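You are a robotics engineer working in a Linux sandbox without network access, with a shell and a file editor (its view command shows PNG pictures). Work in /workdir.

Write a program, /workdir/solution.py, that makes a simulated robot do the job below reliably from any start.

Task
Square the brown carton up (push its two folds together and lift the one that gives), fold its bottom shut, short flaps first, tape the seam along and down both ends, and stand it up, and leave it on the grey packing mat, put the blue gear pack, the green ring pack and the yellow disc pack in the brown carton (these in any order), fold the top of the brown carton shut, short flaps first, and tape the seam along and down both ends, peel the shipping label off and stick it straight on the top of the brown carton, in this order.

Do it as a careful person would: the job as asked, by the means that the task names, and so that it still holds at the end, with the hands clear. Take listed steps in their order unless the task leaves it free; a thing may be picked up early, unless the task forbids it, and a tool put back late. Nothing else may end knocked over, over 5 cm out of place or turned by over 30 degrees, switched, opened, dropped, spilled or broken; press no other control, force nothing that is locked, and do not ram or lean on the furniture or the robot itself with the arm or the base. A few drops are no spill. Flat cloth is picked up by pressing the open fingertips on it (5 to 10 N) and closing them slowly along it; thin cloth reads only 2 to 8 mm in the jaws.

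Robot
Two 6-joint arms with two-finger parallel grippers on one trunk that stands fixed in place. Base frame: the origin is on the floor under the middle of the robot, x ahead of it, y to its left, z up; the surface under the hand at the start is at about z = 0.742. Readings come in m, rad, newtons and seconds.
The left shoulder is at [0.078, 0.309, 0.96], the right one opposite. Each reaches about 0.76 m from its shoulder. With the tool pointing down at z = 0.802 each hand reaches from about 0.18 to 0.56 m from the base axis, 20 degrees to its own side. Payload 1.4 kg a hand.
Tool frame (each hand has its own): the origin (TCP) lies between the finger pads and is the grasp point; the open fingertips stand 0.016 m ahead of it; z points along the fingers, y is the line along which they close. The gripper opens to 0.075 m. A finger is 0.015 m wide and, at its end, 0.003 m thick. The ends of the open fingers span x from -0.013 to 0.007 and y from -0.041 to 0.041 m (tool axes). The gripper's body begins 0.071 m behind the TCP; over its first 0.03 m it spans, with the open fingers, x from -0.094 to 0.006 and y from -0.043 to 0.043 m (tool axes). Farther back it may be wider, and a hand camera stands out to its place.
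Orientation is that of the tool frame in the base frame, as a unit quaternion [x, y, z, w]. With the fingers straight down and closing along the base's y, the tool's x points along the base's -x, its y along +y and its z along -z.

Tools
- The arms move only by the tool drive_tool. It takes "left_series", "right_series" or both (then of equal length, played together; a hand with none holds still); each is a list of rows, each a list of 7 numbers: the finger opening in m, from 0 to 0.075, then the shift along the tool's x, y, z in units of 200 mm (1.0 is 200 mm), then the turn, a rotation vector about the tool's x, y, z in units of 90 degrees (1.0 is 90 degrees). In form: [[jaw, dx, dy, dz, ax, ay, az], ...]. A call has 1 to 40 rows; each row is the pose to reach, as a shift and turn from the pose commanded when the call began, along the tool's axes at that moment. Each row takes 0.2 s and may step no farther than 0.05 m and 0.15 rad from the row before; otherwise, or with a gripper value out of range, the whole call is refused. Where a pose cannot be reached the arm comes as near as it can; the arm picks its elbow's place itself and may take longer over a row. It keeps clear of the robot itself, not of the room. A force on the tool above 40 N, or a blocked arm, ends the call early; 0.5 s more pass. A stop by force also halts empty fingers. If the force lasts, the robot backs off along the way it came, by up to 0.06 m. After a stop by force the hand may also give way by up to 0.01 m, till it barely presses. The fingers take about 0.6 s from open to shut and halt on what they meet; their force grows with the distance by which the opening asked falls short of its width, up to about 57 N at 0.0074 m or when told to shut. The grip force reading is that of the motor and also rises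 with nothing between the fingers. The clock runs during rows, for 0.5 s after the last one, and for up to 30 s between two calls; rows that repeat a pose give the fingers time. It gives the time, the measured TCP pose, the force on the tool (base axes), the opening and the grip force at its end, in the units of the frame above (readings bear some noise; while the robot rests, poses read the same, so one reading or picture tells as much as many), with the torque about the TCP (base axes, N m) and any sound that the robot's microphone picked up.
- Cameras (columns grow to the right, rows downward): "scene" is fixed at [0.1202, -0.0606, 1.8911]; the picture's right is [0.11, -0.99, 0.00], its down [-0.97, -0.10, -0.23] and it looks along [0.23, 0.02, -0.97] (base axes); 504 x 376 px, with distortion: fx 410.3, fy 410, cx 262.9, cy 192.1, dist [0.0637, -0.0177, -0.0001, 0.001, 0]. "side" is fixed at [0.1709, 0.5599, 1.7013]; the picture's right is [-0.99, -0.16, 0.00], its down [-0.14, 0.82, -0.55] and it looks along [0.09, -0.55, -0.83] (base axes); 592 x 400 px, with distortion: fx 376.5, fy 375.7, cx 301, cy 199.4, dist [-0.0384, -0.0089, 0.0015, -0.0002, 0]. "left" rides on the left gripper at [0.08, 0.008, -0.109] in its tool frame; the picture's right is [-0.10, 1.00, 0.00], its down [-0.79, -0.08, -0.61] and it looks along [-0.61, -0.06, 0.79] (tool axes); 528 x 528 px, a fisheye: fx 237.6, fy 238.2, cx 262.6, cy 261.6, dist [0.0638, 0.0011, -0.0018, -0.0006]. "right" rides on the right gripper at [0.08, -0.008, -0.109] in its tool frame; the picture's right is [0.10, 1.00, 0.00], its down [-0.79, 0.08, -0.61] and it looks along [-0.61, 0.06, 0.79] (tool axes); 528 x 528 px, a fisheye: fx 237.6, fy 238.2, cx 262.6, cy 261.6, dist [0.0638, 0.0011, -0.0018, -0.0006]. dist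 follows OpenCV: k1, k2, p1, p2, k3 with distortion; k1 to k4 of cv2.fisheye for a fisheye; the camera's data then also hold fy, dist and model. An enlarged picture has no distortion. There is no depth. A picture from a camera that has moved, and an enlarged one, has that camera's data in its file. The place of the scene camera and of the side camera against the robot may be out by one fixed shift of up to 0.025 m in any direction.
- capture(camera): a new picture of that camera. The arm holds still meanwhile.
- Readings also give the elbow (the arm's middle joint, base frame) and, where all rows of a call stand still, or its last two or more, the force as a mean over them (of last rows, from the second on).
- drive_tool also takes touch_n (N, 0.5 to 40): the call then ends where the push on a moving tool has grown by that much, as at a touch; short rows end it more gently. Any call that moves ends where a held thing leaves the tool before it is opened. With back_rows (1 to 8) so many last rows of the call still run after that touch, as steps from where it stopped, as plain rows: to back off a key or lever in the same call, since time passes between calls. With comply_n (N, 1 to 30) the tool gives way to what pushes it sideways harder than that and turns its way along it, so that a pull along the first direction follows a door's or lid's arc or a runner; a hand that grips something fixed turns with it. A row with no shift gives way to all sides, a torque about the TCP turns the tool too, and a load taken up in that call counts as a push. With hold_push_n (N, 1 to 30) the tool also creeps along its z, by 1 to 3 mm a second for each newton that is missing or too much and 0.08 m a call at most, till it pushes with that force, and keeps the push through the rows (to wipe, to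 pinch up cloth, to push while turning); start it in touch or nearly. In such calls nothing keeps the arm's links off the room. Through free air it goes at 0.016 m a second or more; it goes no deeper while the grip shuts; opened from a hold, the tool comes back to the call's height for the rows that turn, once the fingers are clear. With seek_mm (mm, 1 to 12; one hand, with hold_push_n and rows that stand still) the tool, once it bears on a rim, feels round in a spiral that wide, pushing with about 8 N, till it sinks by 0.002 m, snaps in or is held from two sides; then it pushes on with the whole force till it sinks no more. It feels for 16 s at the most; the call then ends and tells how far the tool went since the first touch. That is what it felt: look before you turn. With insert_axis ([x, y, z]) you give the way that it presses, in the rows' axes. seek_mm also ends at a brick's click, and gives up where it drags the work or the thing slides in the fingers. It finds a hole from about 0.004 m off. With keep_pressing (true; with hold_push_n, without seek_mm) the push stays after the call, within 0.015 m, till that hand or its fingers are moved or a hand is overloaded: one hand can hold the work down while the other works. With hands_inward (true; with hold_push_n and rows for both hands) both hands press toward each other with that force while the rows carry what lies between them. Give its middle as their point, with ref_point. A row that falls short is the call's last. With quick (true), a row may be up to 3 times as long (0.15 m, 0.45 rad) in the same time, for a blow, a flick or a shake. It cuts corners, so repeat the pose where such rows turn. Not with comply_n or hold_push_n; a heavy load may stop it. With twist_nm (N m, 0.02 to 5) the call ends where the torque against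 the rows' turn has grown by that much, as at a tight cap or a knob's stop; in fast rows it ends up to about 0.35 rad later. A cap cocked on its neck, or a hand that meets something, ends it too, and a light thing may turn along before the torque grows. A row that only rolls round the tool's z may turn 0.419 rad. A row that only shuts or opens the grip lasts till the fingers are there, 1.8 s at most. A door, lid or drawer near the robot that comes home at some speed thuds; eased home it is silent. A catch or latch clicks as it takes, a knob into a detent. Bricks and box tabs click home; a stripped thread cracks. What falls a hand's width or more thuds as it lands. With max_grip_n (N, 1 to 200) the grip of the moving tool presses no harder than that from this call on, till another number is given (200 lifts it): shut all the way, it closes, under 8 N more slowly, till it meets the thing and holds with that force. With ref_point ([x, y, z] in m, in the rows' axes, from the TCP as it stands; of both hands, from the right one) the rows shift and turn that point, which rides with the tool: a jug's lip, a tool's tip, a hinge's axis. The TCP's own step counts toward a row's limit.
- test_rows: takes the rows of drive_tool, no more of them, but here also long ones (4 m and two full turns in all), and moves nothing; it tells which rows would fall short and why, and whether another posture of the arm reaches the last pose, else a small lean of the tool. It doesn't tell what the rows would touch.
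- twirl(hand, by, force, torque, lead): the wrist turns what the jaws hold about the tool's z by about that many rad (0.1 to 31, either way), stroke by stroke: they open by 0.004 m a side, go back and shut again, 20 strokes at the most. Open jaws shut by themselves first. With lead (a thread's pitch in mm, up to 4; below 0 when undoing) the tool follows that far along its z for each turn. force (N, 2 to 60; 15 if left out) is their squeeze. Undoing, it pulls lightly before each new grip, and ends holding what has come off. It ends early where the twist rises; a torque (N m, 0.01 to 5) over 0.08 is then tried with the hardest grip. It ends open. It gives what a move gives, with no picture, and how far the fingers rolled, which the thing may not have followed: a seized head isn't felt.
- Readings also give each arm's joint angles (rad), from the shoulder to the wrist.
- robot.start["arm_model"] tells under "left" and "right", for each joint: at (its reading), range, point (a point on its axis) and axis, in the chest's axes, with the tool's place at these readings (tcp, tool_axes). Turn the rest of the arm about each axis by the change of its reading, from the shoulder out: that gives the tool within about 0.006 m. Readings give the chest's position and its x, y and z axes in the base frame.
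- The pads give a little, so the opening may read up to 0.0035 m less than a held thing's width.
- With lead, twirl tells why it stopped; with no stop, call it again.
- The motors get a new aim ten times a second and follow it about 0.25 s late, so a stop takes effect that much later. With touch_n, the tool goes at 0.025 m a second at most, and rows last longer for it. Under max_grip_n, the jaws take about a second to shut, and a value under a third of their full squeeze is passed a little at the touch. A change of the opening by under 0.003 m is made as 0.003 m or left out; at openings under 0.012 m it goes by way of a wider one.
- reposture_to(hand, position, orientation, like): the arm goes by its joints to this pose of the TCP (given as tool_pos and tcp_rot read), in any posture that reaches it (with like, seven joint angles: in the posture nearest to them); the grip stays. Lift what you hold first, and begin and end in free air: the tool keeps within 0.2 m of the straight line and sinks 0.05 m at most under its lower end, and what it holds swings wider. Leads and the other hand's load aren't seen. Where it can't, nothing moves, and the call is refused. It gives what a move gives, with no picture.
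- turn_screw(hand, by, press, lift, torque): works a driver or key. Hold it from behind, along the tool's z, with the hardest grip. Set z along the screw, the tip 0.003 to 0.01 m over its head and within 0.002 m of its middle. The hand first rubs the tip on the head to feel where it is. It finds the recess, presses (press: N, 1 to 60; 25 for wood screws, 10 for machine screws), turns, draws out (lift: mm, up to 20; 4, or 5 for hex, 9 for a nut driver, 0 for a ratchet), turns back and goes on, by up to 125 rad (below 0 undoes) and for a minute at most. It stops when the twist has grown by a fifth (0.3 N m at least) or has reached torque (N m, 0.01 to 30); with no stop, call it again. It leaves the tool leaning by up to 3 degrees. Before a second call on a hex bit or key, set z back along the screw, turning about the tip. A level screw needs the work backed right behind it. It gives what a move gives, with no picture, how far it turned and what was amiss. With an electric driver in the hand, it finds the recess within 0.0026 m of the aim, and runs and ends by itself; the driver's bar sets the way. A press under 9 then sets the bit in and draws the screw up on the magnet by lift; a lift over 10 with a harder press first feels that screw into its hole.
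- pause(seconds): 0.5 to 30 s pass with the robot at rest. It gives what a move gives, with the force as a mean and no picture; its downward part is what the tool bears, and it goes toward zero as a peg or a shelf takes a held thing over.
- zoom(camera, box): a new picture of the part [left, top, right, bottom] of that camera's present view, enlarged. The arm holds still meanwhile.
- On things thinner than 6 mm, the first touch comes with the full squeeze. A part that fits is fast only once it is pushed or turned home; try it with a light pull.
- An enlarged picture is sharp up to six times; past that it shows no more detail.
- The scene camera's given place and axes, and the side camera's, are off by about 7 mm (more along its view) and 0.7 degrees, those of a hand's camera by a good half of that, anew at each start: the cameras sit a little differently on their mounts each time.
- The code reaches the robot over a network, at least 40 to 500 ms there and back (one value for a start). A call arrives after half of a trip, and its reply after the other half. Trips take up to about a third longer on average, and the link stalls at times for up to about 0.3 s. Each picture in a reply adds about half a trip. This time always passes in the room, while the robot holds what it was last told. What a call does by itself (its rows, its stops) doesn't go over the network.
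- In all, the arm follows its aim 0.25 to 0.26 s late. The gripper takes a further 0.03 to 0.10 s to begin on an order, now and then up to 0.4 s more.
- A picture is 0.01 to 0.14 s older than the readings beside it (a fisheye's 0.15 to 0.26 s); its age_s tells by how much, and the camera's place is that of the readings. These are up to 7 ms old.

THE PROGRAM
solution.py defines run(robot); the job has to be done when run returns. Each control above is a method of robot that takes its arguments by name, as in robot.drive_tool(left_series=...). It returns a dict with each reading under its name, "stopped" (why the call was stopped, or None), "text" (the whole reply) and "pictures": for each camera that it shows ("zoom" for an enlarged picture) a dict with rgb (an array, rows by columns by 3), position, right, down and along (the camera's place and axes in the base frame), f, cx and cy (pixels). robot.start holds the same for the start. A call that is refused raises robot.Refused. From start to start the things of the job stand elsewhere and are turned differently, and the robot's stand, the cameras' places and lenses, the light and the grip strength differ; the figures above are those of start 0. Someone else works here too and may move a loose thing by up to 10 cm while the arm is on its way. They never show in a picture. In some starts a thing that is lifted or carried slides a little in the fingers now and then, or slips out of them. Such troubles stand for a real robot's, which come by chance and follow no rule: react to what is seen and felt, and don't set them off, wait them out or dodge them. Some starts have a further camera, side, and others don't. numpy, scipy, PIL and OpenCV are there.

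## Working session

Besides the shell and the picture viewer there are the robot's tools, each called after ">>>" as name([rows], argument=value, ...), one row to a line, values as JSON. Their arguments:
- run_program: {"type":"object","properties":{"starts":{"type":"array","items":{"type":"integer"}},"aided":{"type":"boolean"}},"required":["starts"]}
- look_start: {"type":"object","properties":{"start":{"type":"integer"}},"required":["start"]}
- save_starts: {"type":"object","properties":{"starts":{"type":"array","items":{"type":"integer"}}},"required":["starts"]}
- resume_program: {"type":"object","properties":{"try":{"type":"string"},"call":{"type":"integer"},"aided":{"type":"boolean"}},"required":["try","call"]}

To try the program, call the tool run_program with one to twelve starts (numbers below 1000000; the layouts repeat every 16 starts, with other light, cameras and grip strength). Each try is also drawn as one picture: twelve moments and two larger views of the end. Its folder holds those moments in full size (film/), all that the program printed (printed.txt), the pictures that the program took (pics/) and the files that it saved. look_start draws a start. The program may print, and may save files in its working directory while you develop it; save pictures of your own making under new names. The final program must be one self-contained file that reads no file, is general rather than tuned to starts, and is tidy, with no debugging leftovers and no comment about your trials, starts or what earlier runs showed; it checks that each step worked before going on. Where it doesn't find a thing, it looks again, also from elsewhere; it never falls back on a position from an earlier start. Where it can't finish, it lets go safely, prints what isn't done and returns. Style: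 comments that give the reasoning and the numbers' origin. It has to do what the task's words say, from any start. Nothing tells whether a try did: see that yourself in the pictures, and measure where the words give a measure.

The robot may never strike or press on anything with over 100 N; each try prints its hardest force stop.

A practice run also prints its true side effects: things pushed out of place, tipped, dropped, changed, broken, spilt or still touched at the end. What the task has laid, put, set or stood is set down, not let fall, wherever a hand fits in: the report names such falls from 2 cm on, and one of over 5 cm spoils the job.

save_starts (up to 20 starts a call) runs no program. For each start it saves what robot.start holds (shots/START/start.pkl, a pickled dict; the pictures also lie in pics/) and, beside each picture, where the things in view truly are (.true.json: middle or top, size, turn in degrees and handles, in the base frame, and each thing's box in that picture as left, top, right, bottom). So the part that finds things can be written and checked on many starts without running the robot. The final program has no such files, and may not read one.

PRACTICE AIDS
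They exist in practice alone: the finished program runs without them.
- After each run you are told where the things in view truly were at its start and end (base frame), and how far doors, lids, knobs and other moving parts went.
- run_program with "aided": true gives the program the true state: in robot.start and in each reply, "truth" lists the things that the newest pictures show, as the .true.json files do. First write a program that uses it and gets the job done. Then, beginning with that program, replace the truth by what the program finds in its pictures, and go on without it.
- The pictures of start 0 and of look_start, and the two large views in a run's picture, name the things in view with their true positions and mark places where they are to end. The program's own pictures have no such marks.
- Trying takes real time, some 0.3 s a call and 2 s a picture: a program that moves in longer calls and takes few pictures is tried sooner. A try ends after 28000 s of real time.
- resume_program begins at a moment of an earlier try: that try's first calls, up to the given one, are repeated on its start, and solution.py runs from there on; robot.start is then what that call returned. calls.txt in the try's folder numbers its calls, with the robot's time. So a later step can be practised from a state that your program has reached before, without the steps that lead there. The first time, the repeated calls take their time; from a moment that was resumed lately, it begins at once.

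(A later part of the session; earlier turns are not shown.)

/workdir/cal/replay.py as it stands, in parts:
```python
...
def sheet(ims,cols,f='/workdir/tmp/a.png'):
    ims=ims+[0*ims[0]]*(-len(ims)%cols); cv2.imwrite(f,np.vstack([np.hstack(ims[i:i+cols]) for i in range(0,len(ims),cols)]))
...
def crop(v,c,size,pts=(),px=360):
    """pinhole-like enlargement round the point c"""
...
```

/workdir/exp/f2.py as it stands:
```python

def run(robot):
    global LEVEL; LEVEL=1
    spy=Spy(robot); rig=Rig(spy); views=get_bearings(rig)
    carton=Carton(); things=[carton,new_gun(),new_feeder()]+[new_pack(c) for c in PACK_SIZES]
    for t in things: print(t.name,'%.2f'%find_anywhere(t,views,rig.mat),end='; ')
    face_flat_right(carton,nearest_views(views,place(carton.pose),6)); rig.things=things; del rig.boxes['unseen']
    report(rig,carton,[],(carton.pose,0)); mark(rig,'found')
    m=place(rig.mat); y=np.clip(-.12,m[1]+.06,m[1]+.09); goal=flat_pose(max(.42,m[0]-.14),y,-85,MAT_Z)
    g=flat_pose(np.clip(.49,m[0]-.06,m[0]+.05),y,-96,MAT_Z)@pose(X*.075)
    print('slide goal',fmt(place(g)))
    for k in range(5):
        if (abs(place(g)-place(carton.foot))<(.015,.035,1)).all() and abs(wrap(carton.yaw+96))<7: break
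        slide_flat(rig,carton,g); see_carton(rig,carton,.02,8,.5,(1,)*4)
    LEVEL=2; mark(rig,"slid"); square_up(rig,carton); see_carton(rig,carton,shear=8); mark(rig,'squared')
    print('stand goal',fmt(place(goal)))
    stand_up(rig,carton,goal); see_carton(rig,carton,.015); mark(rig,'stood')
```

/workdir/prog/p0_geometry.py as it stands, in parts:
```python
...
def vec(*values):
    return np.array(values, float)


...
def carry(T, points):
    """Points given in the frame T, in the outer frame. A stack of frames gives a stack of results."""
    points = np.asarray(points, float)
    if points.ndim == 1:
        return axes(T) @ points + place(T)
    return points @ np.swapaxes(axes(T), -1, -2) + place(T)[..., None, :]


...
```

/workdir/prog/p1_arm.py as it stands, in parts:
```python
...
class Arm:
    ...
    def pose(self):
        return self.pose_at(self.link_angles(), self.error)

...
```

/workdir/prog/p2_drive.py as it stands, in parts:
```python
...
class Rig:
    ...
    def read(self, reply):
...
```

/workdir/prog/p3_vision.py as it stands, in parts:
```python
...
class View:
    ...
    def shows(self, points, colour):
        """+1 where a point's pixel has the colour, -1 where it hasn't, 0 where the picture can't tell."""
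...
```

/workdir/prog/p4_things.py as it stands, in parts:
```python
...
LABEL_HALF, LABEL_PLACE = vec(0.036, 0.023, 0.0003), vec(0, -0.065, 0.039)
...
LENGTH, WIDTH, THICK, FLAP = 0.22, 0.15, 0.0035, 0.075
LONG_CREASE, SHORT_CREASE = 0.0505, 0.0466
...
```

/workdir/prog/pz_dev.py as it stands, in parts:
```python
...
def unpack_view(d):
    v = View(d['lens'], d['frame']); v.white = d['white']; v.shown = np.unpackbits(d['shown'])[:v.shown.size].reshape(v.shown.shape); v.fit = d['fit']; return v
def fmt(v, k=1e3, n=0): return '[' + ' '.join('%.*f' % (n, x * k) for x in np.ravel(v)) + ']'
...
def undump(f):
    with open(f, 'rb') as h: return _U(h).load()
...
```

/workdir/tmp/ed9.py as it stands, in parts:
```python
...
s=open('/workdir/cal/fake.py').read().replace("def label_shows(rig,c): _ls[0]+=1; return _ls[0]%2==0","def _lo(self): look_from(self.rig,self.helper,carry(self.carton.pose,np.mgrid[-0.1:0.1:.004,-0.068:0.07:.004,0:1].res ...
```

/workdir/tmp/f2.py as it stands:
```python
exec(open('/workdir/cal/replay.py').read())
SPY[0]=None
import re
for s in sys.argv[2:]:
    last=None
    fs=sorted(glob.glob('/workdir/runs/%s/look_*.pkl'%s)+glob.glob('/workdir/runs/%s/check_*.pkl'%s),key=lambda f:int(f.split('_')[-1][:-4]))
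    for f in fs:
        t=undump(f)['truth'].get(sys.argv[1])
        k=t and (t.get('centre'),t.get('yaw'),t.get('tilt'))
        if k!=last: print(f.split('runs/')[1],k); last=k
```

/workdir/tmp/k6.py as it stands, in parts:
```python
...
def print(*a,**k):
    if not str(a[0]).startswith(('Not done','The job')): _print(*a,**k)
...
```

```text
truly, at the end (base frame, m): brown carton middle [0.581, -0.17, 0.794], turned -86.0 degrees; grey packing mat top [0.585, -0.25, 0.742], turned -90.0 degrees; brown carton inside top [0.504, -0.176, 0.75], turned -86.0 degrees; green ring pack middle [0.556, -0.178, 0.764], turned 94.0 degrees; yellow disc pack middle [0.495, -0.174, 0.791], turned -175.0 degrees; shipping label middle [0.468, -0.183, 0.847], turned -177.0 degrees; brown carton right top flap middle [0.509, -0.253, 0.839], turned to 93.3 degrees (shut 90.0, open 0.0); brown carton right wall middle [0.513, -0.29, 0.794], turned to 87.4 degrees (shut 90.0, open 0.0); brown carton back top flap middle [0.466, -0.185, 0.845], turned to 90.4 degrees (shut 90.0, open 0.0); brown carton back wall middle [0.428, -0.188, 0.794], turned to 92.6 degrees (shut 90.0, open 0.0); brown carton right bottom flap middle [0.509, -0.252, 0.747], turned to 89.7 degrees (shut 90.0, open 0.0); red tape gun middle [0.574, -0.592, 0.769], turned 9.0 degrees; brown carton front top flap middle [0.543, -0.173, 0.845], turned to 90.3 degrees (shut 90.0, open 0.0)
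truly, parts that move: brown carton back bottom flap turns from 90 (shut) to 0 (open) degrees: 0 at the start, -19.3 to 90.4 on the way, 90 at the end; brown carton front bottom flap turns from 90 (shut) to 0 (open) degrees: 0 at the start, -4.8 to 90.4 on the way, 90 at the end; brown carton left bottom flap turns from 90 (shut) to 0 (open) degrees: 0 at the start, -0.2 to 172 on the way, 89.7 at the end; brown carton right bottom flap turns from 90 (shut) to 0 (open) degrees: -0 at the start, -0 to 172 on the way, 89.7 at the end; brown carton back wall turns from 90 (shut) to 0 (open) degrees: 178 at the start, 45 to 178 on the way, 92.6 at the end; brown carton left wall turns from 90 (shut) to 0 (open) degrees: 2 at the start, 2 to 135 on the way, 87.4 at the end; brown carton right wall turns from 90 (shut) to 0 (open) degrees: 2 at the start, 2 to 135 on the way, 87.4 at the end; brown carton back top flap turns from 90 (shut) to 0 (open) degrees: 0 at the start, 0 to 90.4 on the way, 90.4 at the end
936 The job is done.
936 END real 2470 cpu 100

start 117: the program ran to its end; ended at 1624 s after 832 calls; force stops 0; side effects: none; picture: runs/113_start117/film.png
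truly, at the start (base frame, m): brown carton middle [0.535, -0.275, 0.744], turned -90.0 degrees; grey packing mat top [0.535, -0.35, 0.742], turned -90.0 degrees; blue gear pack middle [0.576, -0.059, 0.754], turned 70.0 degrees; brown carton inside top [0.49, -0.275, 0.82], turned -90.0 degrees; green ring pack middle [0.374, -0.03, 0.755], turned 34.0 degrees; yellow disc pack middle [0.514, 0.106, 0.754], turned 22.0 degrees; shipping label middle [0.631, -0.04, 0.815], turned -90.0 degrees; brown carton left bottom flap middle [0.45, -0.24, 0.75], turned to 0.0 degrees (shut 90.0, open 0.0); brown carton front bottom flap middle [0.446, -0.275, 0.744], turned to 0.0 degrees (shut 90.0, open 0.0); brown carton left wall middle [0.535, -0.24, 0.75], turned to 2.0 degrees (shut 90.0, open 0.0); brown carton back bottom flap middle [0.446, -0.425, 0.753], turned to 0.0 degrees (shut 90.0, open 0.0); brown carton back wall middle [0.535, -0.425, 0.753], turned to 178.0 degrees (shut 90.0, open 0.0); brown carton left top flap middle [0.62, -0.24, 0.75], turned to 0.0 degrees (shut 90.0, open 0.0); brown carton front top flap middle [0.624, -0.275, 0.744], turned to 0.0 degrees (shut 90.0, open 0.0); brown carton back top flap middle [0.624, -0.425, 0.753], turned to 0.0 degrees (shut 90.0, open 0.0); label feeder middle [0.691, -0.04, 0.777], turned -90.0 degrees
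truly, at the end (base frame, m): brown carton middle [0.532, -0.249, 0.794], turned -84.0 degrees; grey packing mat top [0.535, -0.35, 0.742], turned -90.0 degrees; blue gear pack middle [0.449, -0.26, 0.763], turned 95.0 degrees; brown carton inside top [0.456, -0.257, 0.75], turned -84.0 degrees; green ring pack middle [0.506, -0.247, 0.764], turned -84.0 degrees; yellow disc pack middle [0.445, -0.252, 0.791], turned 96.0 degrees; shipping label middle [0.424, -0.267, 0.847], turned -175.0 degrees; brown carton right top flap middle [0.462, -0.334, 0.84], turned to 92.0 degrees (shut 90.0, open 0.0); brown carton back top flap middle [0.418, -0.268, 0.845], turned to 90.3 degrees (shut 90.0, open 0.0); brown carton right wall middle [0.468, -0.372, 0.794], turned to 87.4 degrees (shut 90.0, open 0.0); brown carton back wall middle [0.38, -0.271, 0.794], turned to 92.6 degrees (shut 90.0, open 0.0); brown carton front top flap middle [0.494, -0.253, 0.845], turned to 90.3 degrees (shut 90.0, open 0.0); brown carton back bottom flap middle [0.418, -0.268, 0.744], turned to 90.0 degrees (shut 90.0, open 0.0); brown carton left top flap middle [0.45, -0.187, 0.839], turned to 92.8 degrees (shut 90.0, open 0.0); brown carton front bottom flap middle [0.494, -0.253, 0.744], turned to 90.0 degrees (shut 90.0, open 0.0); brown carton left wall middle [0.445, -0.149, 0.794], turned to 87.4 degrees (shut 90.0, open 0.0)
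truly, parts that move: brown carton left bottom flap turns from 90 (shut) to 0 (open) degrees: 0 at the start, 0 to 172 on the way, 89.7 at the end; brown carton front bottom flap turns from 90 (shut) to 0 (open) degrees: 0 at the start, -4.9 to 90.4 on the way, 90 at the end; brown carton left wall turns from 90 (shut) to 0 (open) degrees: 2 at the start, 2 to 135 on the way, 87.4 at the end; brown carton back bottom flap turns from 90 (shut) to 0 (open) degrees: 0 at the start, -14.9 to 90.4 on the way, 90 at the end; brown carton back wall turns from 90 (shut) to 0 (open) degrees: 178 at the start, 45 to 178 on the way, 92.6 at the end; brown carton left top flap turns from 90 (shut) to 0 (open) degrees: 0 at the start, -5.7 to 172 on the way, 92.8 at the end; brown carton front top flap turns from 90 (shut) to 0 (open) degrees: 0 at the start, -20.7 to 90.4 on the way, 90.3 at the end; brown carton back top flap turns from 90 (shut) to 0 (open) degrees: 0 at the start, 0 to 90.4 on the way, 90.3 at the end
771 'stick the label on': the carton is no longer where it was.
832 The job is done.
832 END real 2338 cpu 103

start 112: the program ran to its end; ended at 2082 s after 915 calls; force stops 0; side effects: none; picture: runs/113_start112/film.png
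truly, at the start (base frame, m): brown carton middle [0.372, -0.163, 0.744], turned -104.0 degrees; grey packing mat top [0.385, -0.25, 0.742], turned -90.0 degrees; blue gear pack middle [0.348, 0.047, 0.754], turned -89.0 degrees; brown carton inside top [0.328, -0.152, 0.82], turned -104.0 degrees; green ring pack middle [0.223, 0.098, 0.755], turned -176.0 degrees; yellow disc pack middle [0.422, 0.076, 0.754], turned -21.0 degrees; shipping label middle [0.505, 0.128, 0.815], turned -121.0 degrees; brown carton left wall middle [0.38, -0.129, 0.75], turned to 2.0 degrees (shut 90.0, open 0.0); brown carton front bottom flap middle [0.285, -0.141, 0.744], turned to 0.0 degrees (shut 90.0, open 0.0); brown carton left bottom flap middle [0.298, -0.108, 0.75], turned to 0.0 degrees (shut 90.0, open 0.0); brown carton back wall middle [0.335, -0.309, 0.753], turned to 178.0 degrees (shut 90.0, open 0.0); brown carton front top flap middle [0.458, -0.185, 0.744], turned to 0.0 degrees (shut 90.0, open 0.0); brown carton left top flap middle [0.463, -0.15, 0.75], turned to 0.0 degrees (shut 90.0, open 0.0); brown carton back bottom flap middle [0.249, -0.287, 0.753], turned to 0.0 degrees (shut 90.0, open 0.0); brown carton back top flap middle [0.421, -0.33, 0.753], turned to 0.0 degrees (shut 90.0, open 0.0); brown carton right wall middle [0.326, -0.343, 0.746], turned to 2.0 degrees (shut 90.0, open 0.0)
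truly, at the end (base frame, m): brown carton middle [0.517, -0.166, 0.794], turned -87.0 degrees; grey packing mat top [0.385, -0.25, 0.742], turned -90.0 degrees; blue gear pack middle [0.433, -0.171, 0.763], turned -87.0 degrees; brown carton inside top [0.441, -0.17, 0.75], turned -87.0 degrees; yellow disc pack middle [0.432, -0.169, 0.791], turned 93.0 degrees; shipping label middle [0.405, -0.179, 0.847], turned -176.0 degrees; red tape gun middle [0.373, -0.592, 0.769], turned 11.0 degrees; brown carton right top flap middle [0.443, -0.247, 0.837], turned to 95.5 degrees (shut 90.0, open 0.0); brown carton right wall middle [0.446, -0.285, 0.794], turned to 87.4 degrees (shut 90.0, open 0.0); brown carton back top flap middle [0.403, -0.179, 0.845], turned to 90.3 degrees (shut 90.0, open 0.0); brown carton back wall middle [0.364, -0.181, 0.794], turned to 92.6 degrees (shut 90.0, open 0.0); brown carton front top flap middle [0.479, -0.168, 0.845], turned to 90.3 degrees (shut 90.0, open 0.0); brown carton back bottom flap middle [0.403, -0.179, 0.744], turned to 90.0 degrees (shut 90.0, open 0.0)
truly, parts that move: brown carton left wall turns from 90 (shut) to 0 (open) degrees: 2 at the start, 2 to 135 on the way, 87.4 at the end; brown carton front bottom flap turns from 90 (shut) to 0 (open) degrees: 0 at the start, -4.8 to 90.4 on the way, 90 at the end; brown carton left bottom flap turns from 90 (shut) to 0 (open) degrees: 0 at the start, -0.9 to 172 on the way, 89.7 at the end; brown carton back wall turns from 90 (shut) to 0 (open) degrees: 178 at the start, 45 to 178 on the way, 92.6 at the end; brown carton front top flap turns from 90 (shut) to 0 (open) degrees: 0 at the start, -17.9 to 90.5 on the way, 90.3 at the end; brown carton left top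 flap turns from 90 (shut) to 0 (open) degrees: 0 at the start, -0.3 to 172 on the way, 94.6 at the end; brown carton back bottom flap turns from 90 (shut) to 0 (open) degrees: 0 at the start, -16.2 to 90.4 on the way, 90 at the end; brown carton back top flap turns from 90 (shut) to 0 (open) degrees: 0 at the start, -0.3 to 90.3 on the way, 90.3 at the end
119 'square the carton up': the left hand has no room to slide the carton.
687 'tape the top': the fingers slide off the flaps.
758 'tape the top': the tape doesn't take.
915 The job is done.
915 END real 2901 cpu 136

start 118: the program ran to its end; ended at 1872 s after 904 calls; force stops 0; side effects: none; picture: runs/113_start118/film.png
truly, at the start (base frame, m): grey packing mat top [0.385, -0.25, 0.742], turned -90.0 degrees; blue gear pack middle [0.365, 0.194, 0.754], turned -23.0 degrees; brown carton inside top [0.38, -0.178, 0.82], turned -172.0 degrees; green ring pack middle [0.233, 0.035, 0.755], turned -68.0 degrees; yellow disc pack middle [0.452, 0.069, 0.754], turned 3.0 degrees; shipping label middle [0.55, 0.064, 0.815], turned -101.0 degrees; brown carton left bottom flap middle [0.409, -0.133, 0.75], turned to 0.0 degrees (shut 90.0, open 0.0); brown carton front bottom flap middle [0.374, -0.134, 0.744], turned to 0.0 degrees (shut 90.0, open 0.0); brown carton left wall middle [0.42, -0.217, 0.75], turned to 2.0 degrees (shut 90.0, open 0.0); brown carton back bottom flap middle [0.225, -0.154, 0.753], turned to 0.0 degrees (shut 90.0, open 0.0); brown carton back wall middle [0.237, -0.242, 0.753], turned to 178.0 degrees (shut 90.0, open 0.0); brown carton left top flap middle [0.432, -0.302, 0.75], turned to 0.0 degrees (shut 90.0, open 0.0); brown carton front top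 flap middle [0.397, -0.31, 0.744], turned to 0.0 degrees (shut 90.0, open 0.0); brown carton right bottom flap middle [0.191, -0.163, 0.746], turned to -0.0 degrees (shut 90.0, open 0.0); brown carton back top flap middle [0.249, -0.33, 0.753], turned to 0.0 degrees (shut 90.0, open 0.0); brown carton right top flap middle [0.214, -0.331, 0.746], turned to -0.0 degrees (shut 90.0, open 0.0)
truly, at the end (base frame, m): brown carton middle [0.516, -0.157, 0.794], turned -85.0 degrees; grey packing mat top [0.385, -0.25, 0.742], turned -90.0 degrees; blue gear pack middle [0.435, -0.164, 0.763], turned -86.0 degrees; brown carton inside top [0.44, -0.164, 0.75], turned -85.0 degrees; green ring pack middle [0.491, -0.168, 0.764], turned 95.0 degrees; yellow disc pack middle [0.434, -0.161, 0.791], turned -85.0 degrees; shipping label middle [0.528, 0.07, 0.74], turned -102.0 degrees; red tape gun middle [0.37, -0.593, 0.769], turned 11.0 degrees; brown carton right top flap middle [0.445, -0.241, 0.84], turned to 92.3 degrees (shut 90.0, open 0.0); brown carton right wall middle [0.45, -0.279, 0.794], turned to 87.4 degrees (shut 90.0, open 0.0); brown carton back top flap middle [0.402, -0.174, 0.846], turned to 89.1 degrees (shut 90.0, open 0.0); brown carton back wall middle [0.364, -0.177, 0.794], turned to 92.6 degrees (shut 90.0, open 0.0); brown carton front top flap middle [0.478, -0.161, 0.845], turned to 90.4 degrees (shut 90.0, open 0.0); brown carton back bottom flap middle [0.402, -0.174, 0.744], turned to 90.0 degrees (shut 90.0, open 0.0)
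truly, parts that move: brown carton left bottom flap turns from 90 (shut) to 0 (open) degrees: 0 at the start, 0 to 172 on the way, 89.7 at the end; brown carton front bottom flap turns from 90 (shut) to 0 (open) degrees: 0 at the start, -5.1 to 90.4 on the way, 90 at the end; brown carton left wall turns from 90 (shut) to 0 (open) degrees: 2 at the start, 2 to 135 on the way, 87.4 at the end; brown carton back bottom flap turns from 90 (shut) to 0 (open) degrees: 0 at the start, -22.6 to 90.4 on the way, 90 at the end; brown carton back wall turns from 90 (shut) to 0 (open) degrees: 178 at the start, 45 to 178 on the way, 92.6 at the end; brown carton left top flap turns from 90 (shut) to 0 (open) degrees: 0 at the start, -0.1 to 172 on the way, 92.7 at the end; brown carton front top flap turns from 90 (shut) to 0 (open) degrees: 0 at the start, -17.7 to 90.4 on the way, 90.4 at the end; brown carton right bottom flap turns from 90 (shut) to 0 (open) degrees: -0 at the start, -0 to 172 on the way, 89.7 at the end
904 The job is done.
904 END real 2572 cpu 112

start 120: the program ran to its end; ended at 1724 s after 878 calls; force stops 0; side effects: none; picture: runs/113_start120/film.png
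truly, at the start (base frame, m): brown carton middle [0.385, -0.125, 0.744], turned -90.0 degrees; grey packing mat top [0.385, -0.2, 0.742], turned -90.0 degrees; blue gear pack middle [0.391, 0.185, 0.754], turned 66.0 degrees; brown carton inside top [0.34, -0.125, 0.82], turned -90.0 degrees; green ring pack middle [0.282, 0.074, 0.755], turned 126.0 degrees; yellow disc pack middle [0.48, 0.23, 0.754], turned 78.0 degrees; shipping label middle [0.481, 0.11, 0.815], turned -90.0 degrees; brown carton left bottom flap middle [0.3, -0.09, 0.75], turned to 0.0 degrees (shut 90.0, open 0.0); brown carton front bottom flap middle [0.296, -0.125, 0.744], turned to 0.0 degrees (shut 90.0, open 0.0); label feeder middle [0.541, 0.11, 0.777], turned -90.0 degrees; brown carton left wall middle [0.385, -0.09, 0.75], turned to 2.0 degrees (shut 90.0, open 0.0); brown carton back bottom flap middle [0.296, -0.275, 0.753], turned to 0.0 degrees (shut 90.0, open 0.0); brown carton left top flap middle [0.47, -0.09, 0.75], turned to 0.0 degrees (shut 90.0, open 0.0); brown carton back wall middle [0.385, -0.275, 0.753], turned to 178.0 degrees (shut 90.0, open 0.0); brown carton right bottom flap middle [0.3, -0.31, 0.746], turned to -0.0 degrees (shut 90.0, open 0.0); brown carton front top flap middle [0.474, -0.125, 0.744], turned to 0.0 degrees (shut 90.0, open 0.0)
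truly, at the end (base frame, m): brown carton middle [0.511, -0.175, 0.794], turned -85.0 degrees; grey packing mat top [0.385, -0.2, 0.742], turned -90.0 degrees; blue gear pack middle [0.428, -0.18, 0.763], turned 95.0 degrees; brown carton inside top [0.435, -0.182, 0.75], turned -85.0 degrees; green ring pack middle [0.486, -0.185, 0.764], turned -85.0 degrees; yellow disc pack middle [0.426, -0.181, 0.791], turned 95.0 degrees; shipping label middle [0.467, -0.185, 0.847], turned -175.0 degrees; red tape gun middle [0.374, -0.544, 0.769], turned 11.0 degrees; brown carton right top flap middle [0.44, -0.259, 0.839], turned to 92.9 degrees (shut 90.0, open 0.0); brown carton right wall middle [0.445, -0.297, 0.794], turned to 87.5 degrees (shut 90.0, open 0.0); brown carton back top flap middle [0.397, -0.192, 0.845], turned to 90.1 degrees (shut 90.0, open 0.0); brown carton back wall middle [0.359, -0.196, 0.794], turned to 92.5 degrees (shut 90.0, open 0.0); brown carton right bottom flap middle [0.44, -0.259, 0.747], turned to 89.7 degrees (shut 90.0, open 0.0); brown carton front top flap middle [0.473, -0.179, 0.845], turned to 90.4 degrees (shut 90.0, open 0.0); brown carton back bottom flap middle [0.397, -0.192, 0.744], turned to 90.0 degrees (shut 90.0, open 0.0); brown carton left top flap middle [0.43, -0.112, 0.84], turned to 92.0 degrees (shut 90.0, open 0.0)
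truly, parts that move: brown carton left bottom flap turns from 90 (shut) to 0 (open) degrees: 0 at the start, 0 to 172 on the way, 89.7 at the end; brown carton front bottom flap turns from 90 (shut) to 0 (open) degrees: 0 at the start, -5 to 90.4 on the way, 90 at the end; brown carton left wall turns from 90 (shut) to 0 (open) degrees: 2 at the start, 2 to 93.3 on the way, 87.5 at the end; brown carton back bottom flap turns from 90 (shut) to 0 (open) degrees: 0 at the start, -18.7 to 90.4 on the way, 90 at the end; brown carton left top flap turns from 90 (shut) to 0 (open) degrees: 0 at the start, 0 to 172 on the way, 92 at the end; brown carton back wall turns from 90 (shut) to 0 (open) degrees: 178 at the start, 45 to 178 on the way, 92.5 at the end; brown carton right bottom flap turns from 90 (shut) to 0 (open) degrees: -0 at the start, -0 to 172 on the way, 89.7 at the end; brown carton front top flap turns from 90 (shut) to 0 (open) degrees: 0 at the start, -15.9 to 90.4 on the way, 90.4 at the end
624 'tape the top': a pose was out of reach.
708 'tape the top': a pose was out of reach.
878 The job is done.
878 END real 2626 cpu 147

start 122: the program ran to its end; ended at 1641 s after 849 calls; force stops 0; side effects: none; picture: runs/113_start122/film.png
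truly, at the start (base frame, m): brown carton middle [0.504, -0.13, 0.744], turned -92.0 degrees; grey packing mat top [0.485, -0.15, 0.742], turned -90.0 degrees; blue gear pack middle [0.482, 0.146, 0.754], turned -116.0 degrees; brown carton inside top [0.46, -0.128, 0.82], turned -92.0 degrees; green ring pack middle [0.344, 0.148, 0.755], turned -24.0 degrees; yellow disc pack middle [0.433, 0.242, 0.754], turned -89.0 degrees; shipping label middle [0.655, 0.084, 0.815], turned -103.0 degrees; brown carton back bottom flap middle [0.409, -0.276, 0.753], turned to 0.0 degrees (shut 90.0, open 0.0); brown carton front bottom flap middle [0.416, -0.127, 0.744], turned to 0.0 degrees (shut 90.0, open 0.0); brown carton left bottom flap middle [0.421, -0.092, 0.75], turned to 0.0 degrees (shut 90.0, open 0.0); brown carton back wall middle [0.498, -0.28, 0.753], turned to 178.0 degrees (shut 90.0, open 0.0); brown carton left wall middle [0.506, -0.095, 0.75], turned to 2.0 degrees (shut 90.0, open 0.0); brown carton back top flap middle [0.587, -0.284, 0.753], turned to 0.0 degrees (shut 90.0, open 0.0); brown carton front top flap middle [0.593, -0.134, 0.744], turned to 0.0 degrees (shut 90.0, open 0.0); brown carton left top flap middle [0.591, -0.099, 0.75], turned to 0.0 degrees (shut 90.0, open 0.0); red tape gun middle [0.469, -0.491, 0.769], turned 10.0 degrees
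truly, at the end (base frame, m): brown carton middle [0.512, -0.161, 0.794], turned -85.0 degrees; grey packing mat top [0.485, -0.15, 0.742], turned -90.0 degrees; blue gear pack middle [0.427, -0.168, 0.763], turned 95.0 degrees; brown carton inside top [0.436, -0.167, 0.75], turned -85.0 degrees; green ring pack middle [0.486, -0.166, 0.764], turned -86.0 degrees; yellow disc pack middle [0.428, -0.165, 0.791], turned 4.0 degrees; shipping label middle [0.471, -0.174, 0.847], turned -176.0 degrees; brown carton right top flap middle [0.44, -0.244, 0.84], turned to 92.0 degrees (shut 90.0, open 0.0); red tape gun middle [0.474, -0.492, 0.769], turned 10.0 degrees; brown carton right wall middle [0.445, -0.281, 0.794], turned to 87.5 degrees (shut 90.0, open 0.0); brown carton back top flap middle [0.398, -0.176, 0.845], turned to 90.2 degrees (shut 90.0, open 0.0); brown carton back wall middle [0.36, -0.179, 0.794], turned to 92.5 degrees (shut 90.0, open 0.0); brown carton front top flap middle [0.474, -0.164, 0.845], turned to 90.4 degrees (shut 90.0, open 0.0); brown carton back bottom flap middle [0.398, -0.176, 0.744], turned to 90.0 degrees (shut 90.0, open 0.0)
truly, parts that move: brown carton back bottom flap turns from 90 (shut) to 0 (open) degrees: 0 at the start, -22.2 to 90.4 on the way, 90 at the end; brown carton front bottom flap turns from 90 (shut) to 0 (open) degrees: 0 at the start, -4.8 to 90.4 on the way, 90 at the end; brown carton left bottom flap turns from 90 (shut) to 0 (open) degrees: 0 at the start, 0 to 172 on the way, 89.7 at the end; brown carton back wall turns from 90 (shut) to 0 (open) degrees: 178 at the start, 45 to 178 on the way, 92.5 at the end; brown carton left wall turns from 90 (shut) to 0 (open) degrees: 2 at the start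, 2 to 135.1 on the way, 87.5 at the end; brown carton back top flap turns from 90 (shut) to 0 (open) degrees: 0 at the start, 0 to 90.4 on the way, 90.2 at the end; brown carton front top flap turns from 90 (shut) to 0 (open) degrees: 0 at the start, -15.7 to 90.4 on the way, 90.4 at the end; brown carton left top flap turns from 90 (shut) to 0 (open) degrees: 0 at the start, 0 to 172 on the way, 93.5 at the end
221 'tape the bottom': a move was cut short (stopped in row 7 (right hand): the held thing left the tool; the commanded pose is now 
644 'tape the top': a move was cut short (stopped in row 18 (right hand): the held thing left the tool; the commanded pose is now th
849 The job is done.
849 END real 2373 cpu 115

start 125: the program ran to its end; ended at 1471 s after 751 calls; force stops 0; side effects: none; picture: runs/113_start125/film.png
truly, at the start (base frame, m): brown carton middle [0.42, -0.147, 0.744], turned -59.0 degrees; grey packing mat top [0.485, -0.2, 0.742], turned -90.0 degrees; blue gear pack middle [0.314, 0.051, 0.754], turned -2.0 degrees; brown carton inside top [0.382, -0.17, 0.82], turned -59.0 degrees; green ring pack middle [0.345, 0.146, 0.755], turned 172.0 degrees; yellow disc pack middle [0.505, 0.108, 0.754], turned 177.0 degrees; shipping label middle [0.577, 0.144, 0.815], turned -62.0 degrees; brown carton left bottom flap middle [0.329, -0.161, 0.75], turned to 0.0 degrees (shut 90.0, open 0.0); brown carton front bottom flap middle [0.344, -0.193, 0.744], turned to 0.0 degrees (shut 90.0, open 0.0); brown carton left wall middle [0.402, -0.117, 0.75], turned to 2.0 degrees (shut 90.0, open 0.0); brown carton left top flap middle [0.475, -0.073, 0.75], turned to 0.0 degrees (shut 90.0, open 0.0); brown carton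 front top flap middle [0.496, -0.101, 0.744], turned to 0.0 degrees (shut 90.0, open 0.0); brown carton back bottom flap middle [0.422, -0.322, 0.753], turned to 0.0 degrees (shut 90.0, open 0.0); brown carton back wall middle [0.498, -0.276, 0.753], turned to 178.0 degrees (shut 90.0, open 0.0); brown carton back top flap middle [0.574, -0.23, 0.753], turned to 0.0 degrees (shut 90.0, open 0.0)
truly, at the end (base frame, m): brown carton middle [0.514, -0.163, 0.794], turned -84.0 degrees; grey packing mat top [0.485, -0.2, 0.742], turned -90.0 degrees; blue gear pack middle [0.428, -0.173, 0.763], turned -84.0 degrees; brown carton inside top [0.438, -0.171, 0.75], turned -84.0 degrees; green ring pack middle [0.485, -0.171, 0.764], turned 96.0 degrees; yellow disc pack middle [0.429, -0.168, 0.791], turned -84.0 degrees; shipping label middle [0.403, -0.181, 0.847], turned -172.0 degrees; red tape gun middle [0.471, -0.545, 0.769], turned 10.0 degrees; brown carton right top flap middle [0.445, -0.248, 0.839], turned to 93.8 degrees (shut 90.0, open 0.0); brown carton right wall middle [0.45, -0.285, 0.794], turned to 87.4 degrees (shut 90.0, open 0.0); brown carton back top flap middle [0.4, -0.181, 0.845], turned to 90.3 degrees (shut 90.0, open 0.0); brown carton back wall middle [0.362, -0.186, 0.794], turned to 92.6 degrees (shut 90.0, open 0.0); brown carton front top flap middle [0.476, -0.167, 0.845], turned to 90.3 degrees (shut 90.0, open 0.0); brown carton back bottom flap middle [0.4, -0.181, 0.744], turned to 90.0 degrees (shut 90.0, open 0.0)
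truly, parts that move: brown carton left bottom flap turns from 90 (shut) to 0 (open) degrees: 0 at the start, 0 to 172 on the way, 89.7 at the end; brown carton front bottom flap turns from 90 (shut) to 0 (open) degrees: 0 at the start, -4.4 to 90.4 on the way, 90 at the end; brown carton left wall turns from 90 (shut) to 0 (open) degrees: 2 at the start, 2 to 135 on the way, 87.4 at the end; brown carton left top flap turns from 90 (shut) to 0 (open) degrees: 0 at the start, 0 to 172 on the way, 93 at the end; brown carton front top flap turns from 90 (shut) to 0 (open) degrees: 0 at the start, -17.4 to 90.4 on the way, 90.3 at the end; brown carton back bottom flap turns from 90 (shut) to 0 (open) degrees: 0 at the start, -15.1 to 90.4 on the way, 90 at the end; brown carton back wall turns from 90 (shut) to 0 (open) degrees: 178 at the start, 45 to 178 on the way, 92.6 at the end; brown carton back top flap turns from 90 (shut) to 0 (open) degrees: 0 at the start, -0.2 to 90.4 on the way, 90.3 at the end
593 'tape the top': a move was cut short (stopped in row 6 (right hand): the held thing left the tool; the commanded pose is now the
751 The job is done.
751 END real 2203 cpu 93
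```

```bash
cd /workdir; for s in 118 127 117; do echo == $s; sed -n '/== tape the top/,$p' runs/113_start$s/log.txt | grep -v "err \[" | cut -c1-170 | head -24; done; grep -h "white area\|label in feeder\|label push" runs/113_start*/log.txt | tr -s ' ' | tr '\n' ';'; echo; grep -H "   pin " runs/113_start*/log.txt | sed 's/runs.113_start//; s/.log.txt//' | cut -c1-90
```

```text
== 118
== tape the top at call 685, t 1316, real 2002
  saw 687 feeder 0.71 [611 50 778] yaw -101.4 [] moved [-1 1 -1] [-0.0 0.1 0.3]
  saw 690 feeder 0.77 [611 52 779] yaw -100.6 [] moved [0 2 1] [-0.5 -0.6 0.8]
== peeled at call 695, t 1341, real 2029
  saw 698 carton 0.70 [434 -169 794] yaw -85.6 [93 90 92 92 93 95 94 88 94] moved [-4 0 -2] [-0.2 0.0 -0.6]
   label push [-0.0 -0.0 -8.0]
  saw 724 carton 0.85 [438 -169 795] yaw -85.0 [92 90 92 92 93 95 94 89 94] moved [5 -0 2] [0.3 -0.0 0.6]
   white area 0.00
  saw 727 carton 0.85 [438 -169 795] yaw -85.0 [92 90 92 92 93 95 94 89 94] moved [0 0 0] [0.0 0.0 0.0]
   label in feeder 0.20
  saw 732 carton 0.64 [439 -169 794] yaw -84.9 [92 90 92 91 93 95 94 89 94] moved [1 -0 -2] [-0.3 -0.0 0.2]
   label push [-0.0 -0.0 -8.0]
  saw 758 carton 0.82 [437 -169 795] yaw -84.9 [92 89 92 91 93 95 94 89 94] moved [-2 1 2] [0.3 -0.1 -0.1]
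   white area 0.00
  saw 761 carton 0.82 [437 -169 795] yaw -84.9 [92 89 92 91 93 95 94 89 94] moved [0 0 0] [0.0 0.0 0.0]
   label in feeder 0.13
  saw 766 carton 0.65 [439 -169 794] yaw -84.9 [92 89 92 91 93 95 94 89 94] moved [1 -1 -2] [-0.2 0.0 0.0]
   label push [-0.0 -0.0 -8.0]
  saw 792 carton 0.76 [438 -169 795] yaw -85.0 [92 89 92 91 93 95 94 89 94] moved [-1 0 2] [0.3 -0.2 -0.1]
   white area 0.00
  saw 795 carton 0.76 [438 -169 795] yaw -85.0 [92 89 92 91 93 95 94 89 94] moved [0 0 0] [0.0 0.0 0.0]
   label in feeder 0.20
  saw 800 carton 0.65 [439 -169 793] yaw -84.9 [92 89 92 91 93 95 94 89 94] moved [1 -0 -2] [-0.3 0.1 0.2]
   label push [-0.0 -0.0 -8.0]
== 127
== tape the top at call 712, t 1464, real 2187
   fits [0.57 0.26 0.43 0.31 0.57 0.22 0.39 0.36]
   fits [0.57 0.26 0.43 0.31 0.57 0.22 0.39 0.36 0.57 0.57 0.57 0.57]
   fits [0.60 0.60 0.60 0.60 0.60 0.60 0.60 0.60]
  saw 720 feeder 0.60 [641 4 780] yaw -65.7 [] moved [-2 -1 1] [0.4 0.1 -0.4]
   plan l peel the label -0.01 [-19 -7 48 -0 -114] 1:carton2#55=-0 3:reach
   plan l peel the label 0.01 [-20 -7 48 -1 -196] 1:carton2#55=0 3:reach
  saw 723 feeder 0.66 [642 2 779] yaw -66.7 [] moved [1 -2 -1] [0.0 -0.0 -1.0]
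== peeled at call 727, t 1503, real 2233
  saw 730 carton 0.76 [433 -245 795] yaw -83.4 [93 95 92 92 93 95 95 91 95] moved [0 1 -1] [0.1 -0.3 0.2]
   >> 737 ['stopped in row 4 (left hand): the arm was blocked; the commanded pose is now the measured one']
Trouble with the step 'stick the label on': a move was cut short (stopped in row 4 (left hand): the arm was blocked; the commanded pose is now the measured one).
  saw 748 carton 0.78 [432 -246 795] yaw -83.5 [93 94 92 90 93 95 95 91 95] moved [-1 -1 0] [0.0 -0.1 -0.1]
  saw 751 carton 0.84 [433 -245 795] yaw -83.4 [93 94 92 90 93 95 95 91 95] moved [1 1 -0] [0.0 0.0 0.1]
   >> 757 ['stopped in row 4 (left hand): the arm was blocked; the commanded pose is now the measured one']
Trouble with the step 'stick the label on': a move was cut short (stopped in row 4 (left hand): the arm was blocked; the commanded pose is now the measured one).
  saw 768 carton 0.67 [433 -245 795] yaw -83.4 [92 94 92 90 93 95 95 91 95] moved [-0 -0 0] [0.1 -0.3 0.0]
  saw 771 carton 0.86 [433 -245 795] yaw -83.3 [93 94 92 90 93 95 95 91 95] moved [1 -0 -0] [0.0 0.1 0.1]
   label push [-0.0 -0.0 -6.0]
  saw 795 carton 0.73 [432 -245 795] yaw -83.2 [93 94 92 90 93 95 95 91 95] moved [-1 -0 0] [0.1 -0.2 0.1]
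   white area 1.47
  saw 798 carton 0.73 [432 -245 795] yaw -83.2 [93 94 92 90 93 95 95 91 95] moved [0 0 0] [0.0 0.0 0.0]
== stick the label on at call 798, t 1689, real 2518
== leave the carton on the mat at call 798, t 1689, real 2518
== 117
== tape the top at call 758, t 1458, real 2117
  saw 760 feeder 0.70 [695 -40 777] yaw -90.4 [] moved [0 1 -0] [-0.1 0.1 0.3]
  saw 763 feeder 0.69 [696 -38 779] yaw -89.5 [] moved [0 2 2] [-0.1 -0.5 0.8]
== peeled at call 768, t 1482, real 2146
  saw 771 carton 0.24 [457 -258 795] yaw -83.8 [92 88 93 95 94 90 98 90 97] moved [0 1 0] [0.1 -0.0 0.2]
Trouble with the step 'stick the label on': the carton is no longer where it was.
  saw 780 carton 0.76 [456 -259 796] yaw -84.4 [93 88 93 95 94 90 98 90 97] moved [-0 1 1] [-0.1 0.0 -0.4]
  saw 783 carton 0.26 [456 -258 796] yaw -84.0 [93 88 93 95 94 90 98 90 97] moved [-1 1 0] [0.0 -0.0 0.4]
   label push [-0.0 -0.0 -8.0]
  saw 806 carton 0.77 [456 -259 795] yaw -84.1 [92 88 93 95 94 90 98 90 97] moved [1 -1 -1] [-0.1 -0.2 -0.1]
   white area 1.06
  saw 809 carton 0.77 [456 -259 795] yaw -84.1 [92 88 93 95 94 90 98 90 97] moved [0 0 0] [0.0 0.0 0.0]
== stick the label on at call 809, t 1589, real 2298
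== leave the carton on the mat at call 809, t 1589, real 2298
  saw 811 gun 0.91 [390 -653 770] yaw 28.3 [] moved [1 -1 -1] [-0.0 -0.2 0.7]
  saw 813 gun 0.58 [391 -651 773] yaw 29.3 [] moved [1 2 3] [0.0 -0.1 1.1]
  saw 819 gun 0.33 [-52 19 39] yaw 180.0 [] moved [3 1 1] [0.1 0.2 0.4]
  saw 830 gun 0.86 [522 -689 769] yaw 7.9 [] moved [-1 -1 0] [0.1 -0.1 -0.6]
== put the gun back at call 830, t 1620, real 2335
The job is done.
END real 2338 cpu 103
 label push [-0.0 -0.0 -8.0]; white area 1.05; label push [-0.0 -0.0 -8.0]; white area 1.04; label push [-0.0 -0.0 -8.0]; white area 0.99; label push [-0.0 -0.0 -8.0]; white area 1.06; label push [-0.0 -0.0 -8.0]; white area 0.00; label in feeder 0.20; label push [-0.0 -0.0 -8.0]; white area 0.00; label in feeder 0.13; label push [-0.0 -0.0 -8.0]; white area 0.00; label in feeder 0.20; label push [-0.0 -0.0 -8.0]; white area 0.46; label in feeder 0.20; label push [-0.0 -0.0 -8.0]; white area 0.00; label in feeder 0.20; label push [-0.0 -0.0 -8.0]; white area 0.64; label push [-0.0 -0.0 -8.0]; white area 1.03; label push [-0.0 -0.0 -8.0]; white area 1.09; label push [-0.0 -0.0 -8.0]; white area 1.09; label push [-0.0 -0.0 -8.0]; white area 1.04; label push [-0.0 -0.0 -8.0]; white area 1.09; label push [-0.0 -0.0 -6.0]; white area 1.47;
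112:   pin [1.2 -1.1 -1.0] along -15 rise 3.9 higher -0.0 az 57 tilt 41
112:   pin [2.9 2.3 4.1] along -1 rise 4.0 higher 1.5 az 57 tilt 42
112:   pin [0.4 0.2 -1.4] along 1 rise 3.9 higher -0.0 az 59 tilt 42
112:   pin [-0.5 -1.3 -1.6] along 1 rise 4.0 higher 1.5 az 60 tilt 42
112:   pin [-0.3 1.1 3.4] along -4 rise 4.2 higher 3.0 az 57 tilt 45
112:   pin [2.5 1.7 5.3] along 3 rise 4.0 higher 1.5 az 61 tilt 43
112:   pin [4.5 2.6 4.8] along -1 rise 4.3 higher -0.0 az 56 tilt 47
112:   pin [1.7 1.0 -0.8] along 3 rise 4.3 higher -1.5 az 57 tilt 47
114:   pin [5.0 -3.4 1.1] along -15 rise 4.1 higher -0.0 az 56 tilt 44
116:   pin [0.9 1.2 1.7] along 15 rise 4.6 higher -0.0 az 65 tilt 50
117:   pin [2.2 -2.2 -0.7] along 6 rise 4.1 higher -0.0 az 59 tilt 44
118:   pin [0.9 0.2 0.3] along 4 rise 4.4 higher -0.0 az 58 tilt 47
119:   pin [0.8 0.6 -0.4] along 15 rise 4.6 higher -0.0 az 65 tilt 50
120:   pin [1.8 -0.6 -0.3] along -12 rise 4.1 higher -0.0 az 55 tilt 44
122:   pin [-1.0 -0.3 -0.5] along 5 rise 3.8 higher -0.0 az 67 tilt 39
124:   pin [-1.5 0.1 0.5] along 6 rise 4.1 higher -0.0 az 64 tilt 44
125:   pin [1.8 -0.7 0.4] along 12 rise 3.8 higher -0.0 az 70 tilt 40
126:   pin [1.0 -1.6 -1.2] along -15 rise 3.9 higher -0.0 az 58 tilt 41
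127:   pin [0.9 0.1 0.9] along -4 rise 4.1 higher -0.0 az 60 tilt 44
```

```bash
cd /workdir; ls runs/113_start118/film | tail -3 | tr '\n' ' '; python3 tmp/f2.py 'shipping label' 113_start118 2>&1 | tail -5 | cut -c1-160; cat > tmp/q4.py <<'E'
exec(open('/workdir/cal/replay.py').read())
ims=[]
for f in ['118/look_690','118/look_698']:
    d=undump('/workdir/runs/113_start%s.pkl'%f); v=unpack_view(d['views'][-1]); ims.append(cv2.resize(np.ascontiguousarray(v.lens['rgb'][...,::-1]),(400,400)))
    if 'feeder' in d['thing'].name: ims.append(crop(v,carry(d['thing'].pose,LABEL_PLACE),.16,px=400)); print(fmt(carry(d['thing'].pose,LABEL_PLACE)), fmt(carry(d['mat']@pose(-vec(*d['truth']['grey packing mat']['top'])),vec(*d['truth']['shipping label']['centre']))))
fs=sorted(glob.glob('/workdir/runs/113_start118/look_8*.pkl')); print([f[-7:-4] for f in fs])
for f in [fs[2],fs[5],fs[8],'/workdir/runs/113_start127/look_798.pkl','/workdir/runs/113_start117/look_809.pkl']:
    d=undump(f); v=unpack_view(d['views'][-1]); c=d['thing']
    if c.name!='carton': continue
    top = np.mgrid[-0.1:0.1:.004, -0.068:0.07:.004, 0:1].reshape(3, -1).T + Z * (LONG_CREASE + THICK / 2); P=carry(c.pose,top); w=v.shows(P,'white')>0
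    print(f[-22:],w.sum()*.004**2/(4*LABEL_HALF[0]*LABEL_HALF[1])); ims.append(crop(v,P.mean(0),.3,[(P[w],(255,0,0))],px=400))
sheet(ims,4)
E
python3 tmp/q4.py; grep -n "LABEL_PLACE\|LABEL_HALF" prog/p4*.py | head -4; grep -n -A14 "^COLOURS" prog/p3_vision.py; grep -n -A12 "def shows" prog/p3_vision.py
```

```text
09_1260s.png 10_1551s.png 11_1872s.png 113_start118/look_27.pkl ([0.55, 0.064, 0.815], -101.0, 0)
113_start118/look_698.pkl ([0.528, 0.07, 0.74], -102.0, 180)
[547 64 818] [548 63 815]
['800', '_82', '827', '830', '835', '863', '866', '871', '897']
_start118/look_827.pkl 0.3236714975845411
_start118/look_863.pkl 0.0
_start118/look_897.pkl 0.05314009661835749
_start127/look_798.pkl 1.468599033816425
_start117/look_809.pkl 1.0628019323671498
144:LABEL_HALF, LABEL_PLACE = vec(0.036, 0.023, 0.0003), vec(0, -0.065, 0.039)
164:    parts = [("dark", np.eye(4), vec(0.059, 0.053, 0.037)), ("white", pose(LABEL_PLACE), LABEL_HALF)]
7:COLOURS = {"card": ((0.11, 0.34), (0.17, 0.56), (-2.4, 9)),
8-           "blue": ((-0.9, -0.17), (-0.9, -0.15), (-2.4, 9)),
9-           "green": ((-1.0, -0.2), (0.05, 0.7), (-2.4, 9)),
10-           "yellow": ((-0.12, 0.3), (0.62, 2.0), (-2.4, 9)),
11-           "orange": ((0.32, 0.75), (0.55, 1.4), (-2.4, 9)),
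12-           "red": ((0.55, 1.8), (-0.15, 0.5), (-2.4, 9)),
13-           "dark": ((-0.2, 0.1), (-0.25, 0.15), (-9, -0.72)),
14-           "white": ((-0.15, 0.15), (-0.2, 0.2), (-0.5, 9))}
15-MAT_TINT = vec(-0.04, -0.05)
16-
17-
18-class View:
19-    """A picture of a hand's fisheye camera, and where that camera truly stood."""
20-
21-    def __init__(self, picture, frame):
83:    def shows(self, points, colour):
84-        """+1 where a point's pixel has the colour, -1 where it hasn't, 0 where the picture can't tell."""
85-        if colour not in self.masks:
86-            mask = self.coloured(self.log, colour).astype(np.uint8) * self.shown
87-            if colour in ("blue", "green", "yellow"):       # the packs' white labels count as part of them
88-                mask = cv2.morphologyEx(mask, cv2.MORPH_CLOSE, np.ones((3, 3)))
89-                for contour in cv2.findContours(mask, cv2.RETR_EXTERNAL, cv2.CHAIN_APPROX_SIMPLE)[0]:
90-                    cv2.fillConvexPoly(mask, cv2.convexHull(contour), 1)
91-            self.masks[colour] = (2 * mask.astype(np.float32) - 1) * self.shown
92-        return self.sample(self.masks[colour], self.project(points))
93-
94-    def edges(self, points, along, outward, reach, accept):
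95-        """Searches across the image of each edge point, `reach` pixels either way, for the nearest strong step
```

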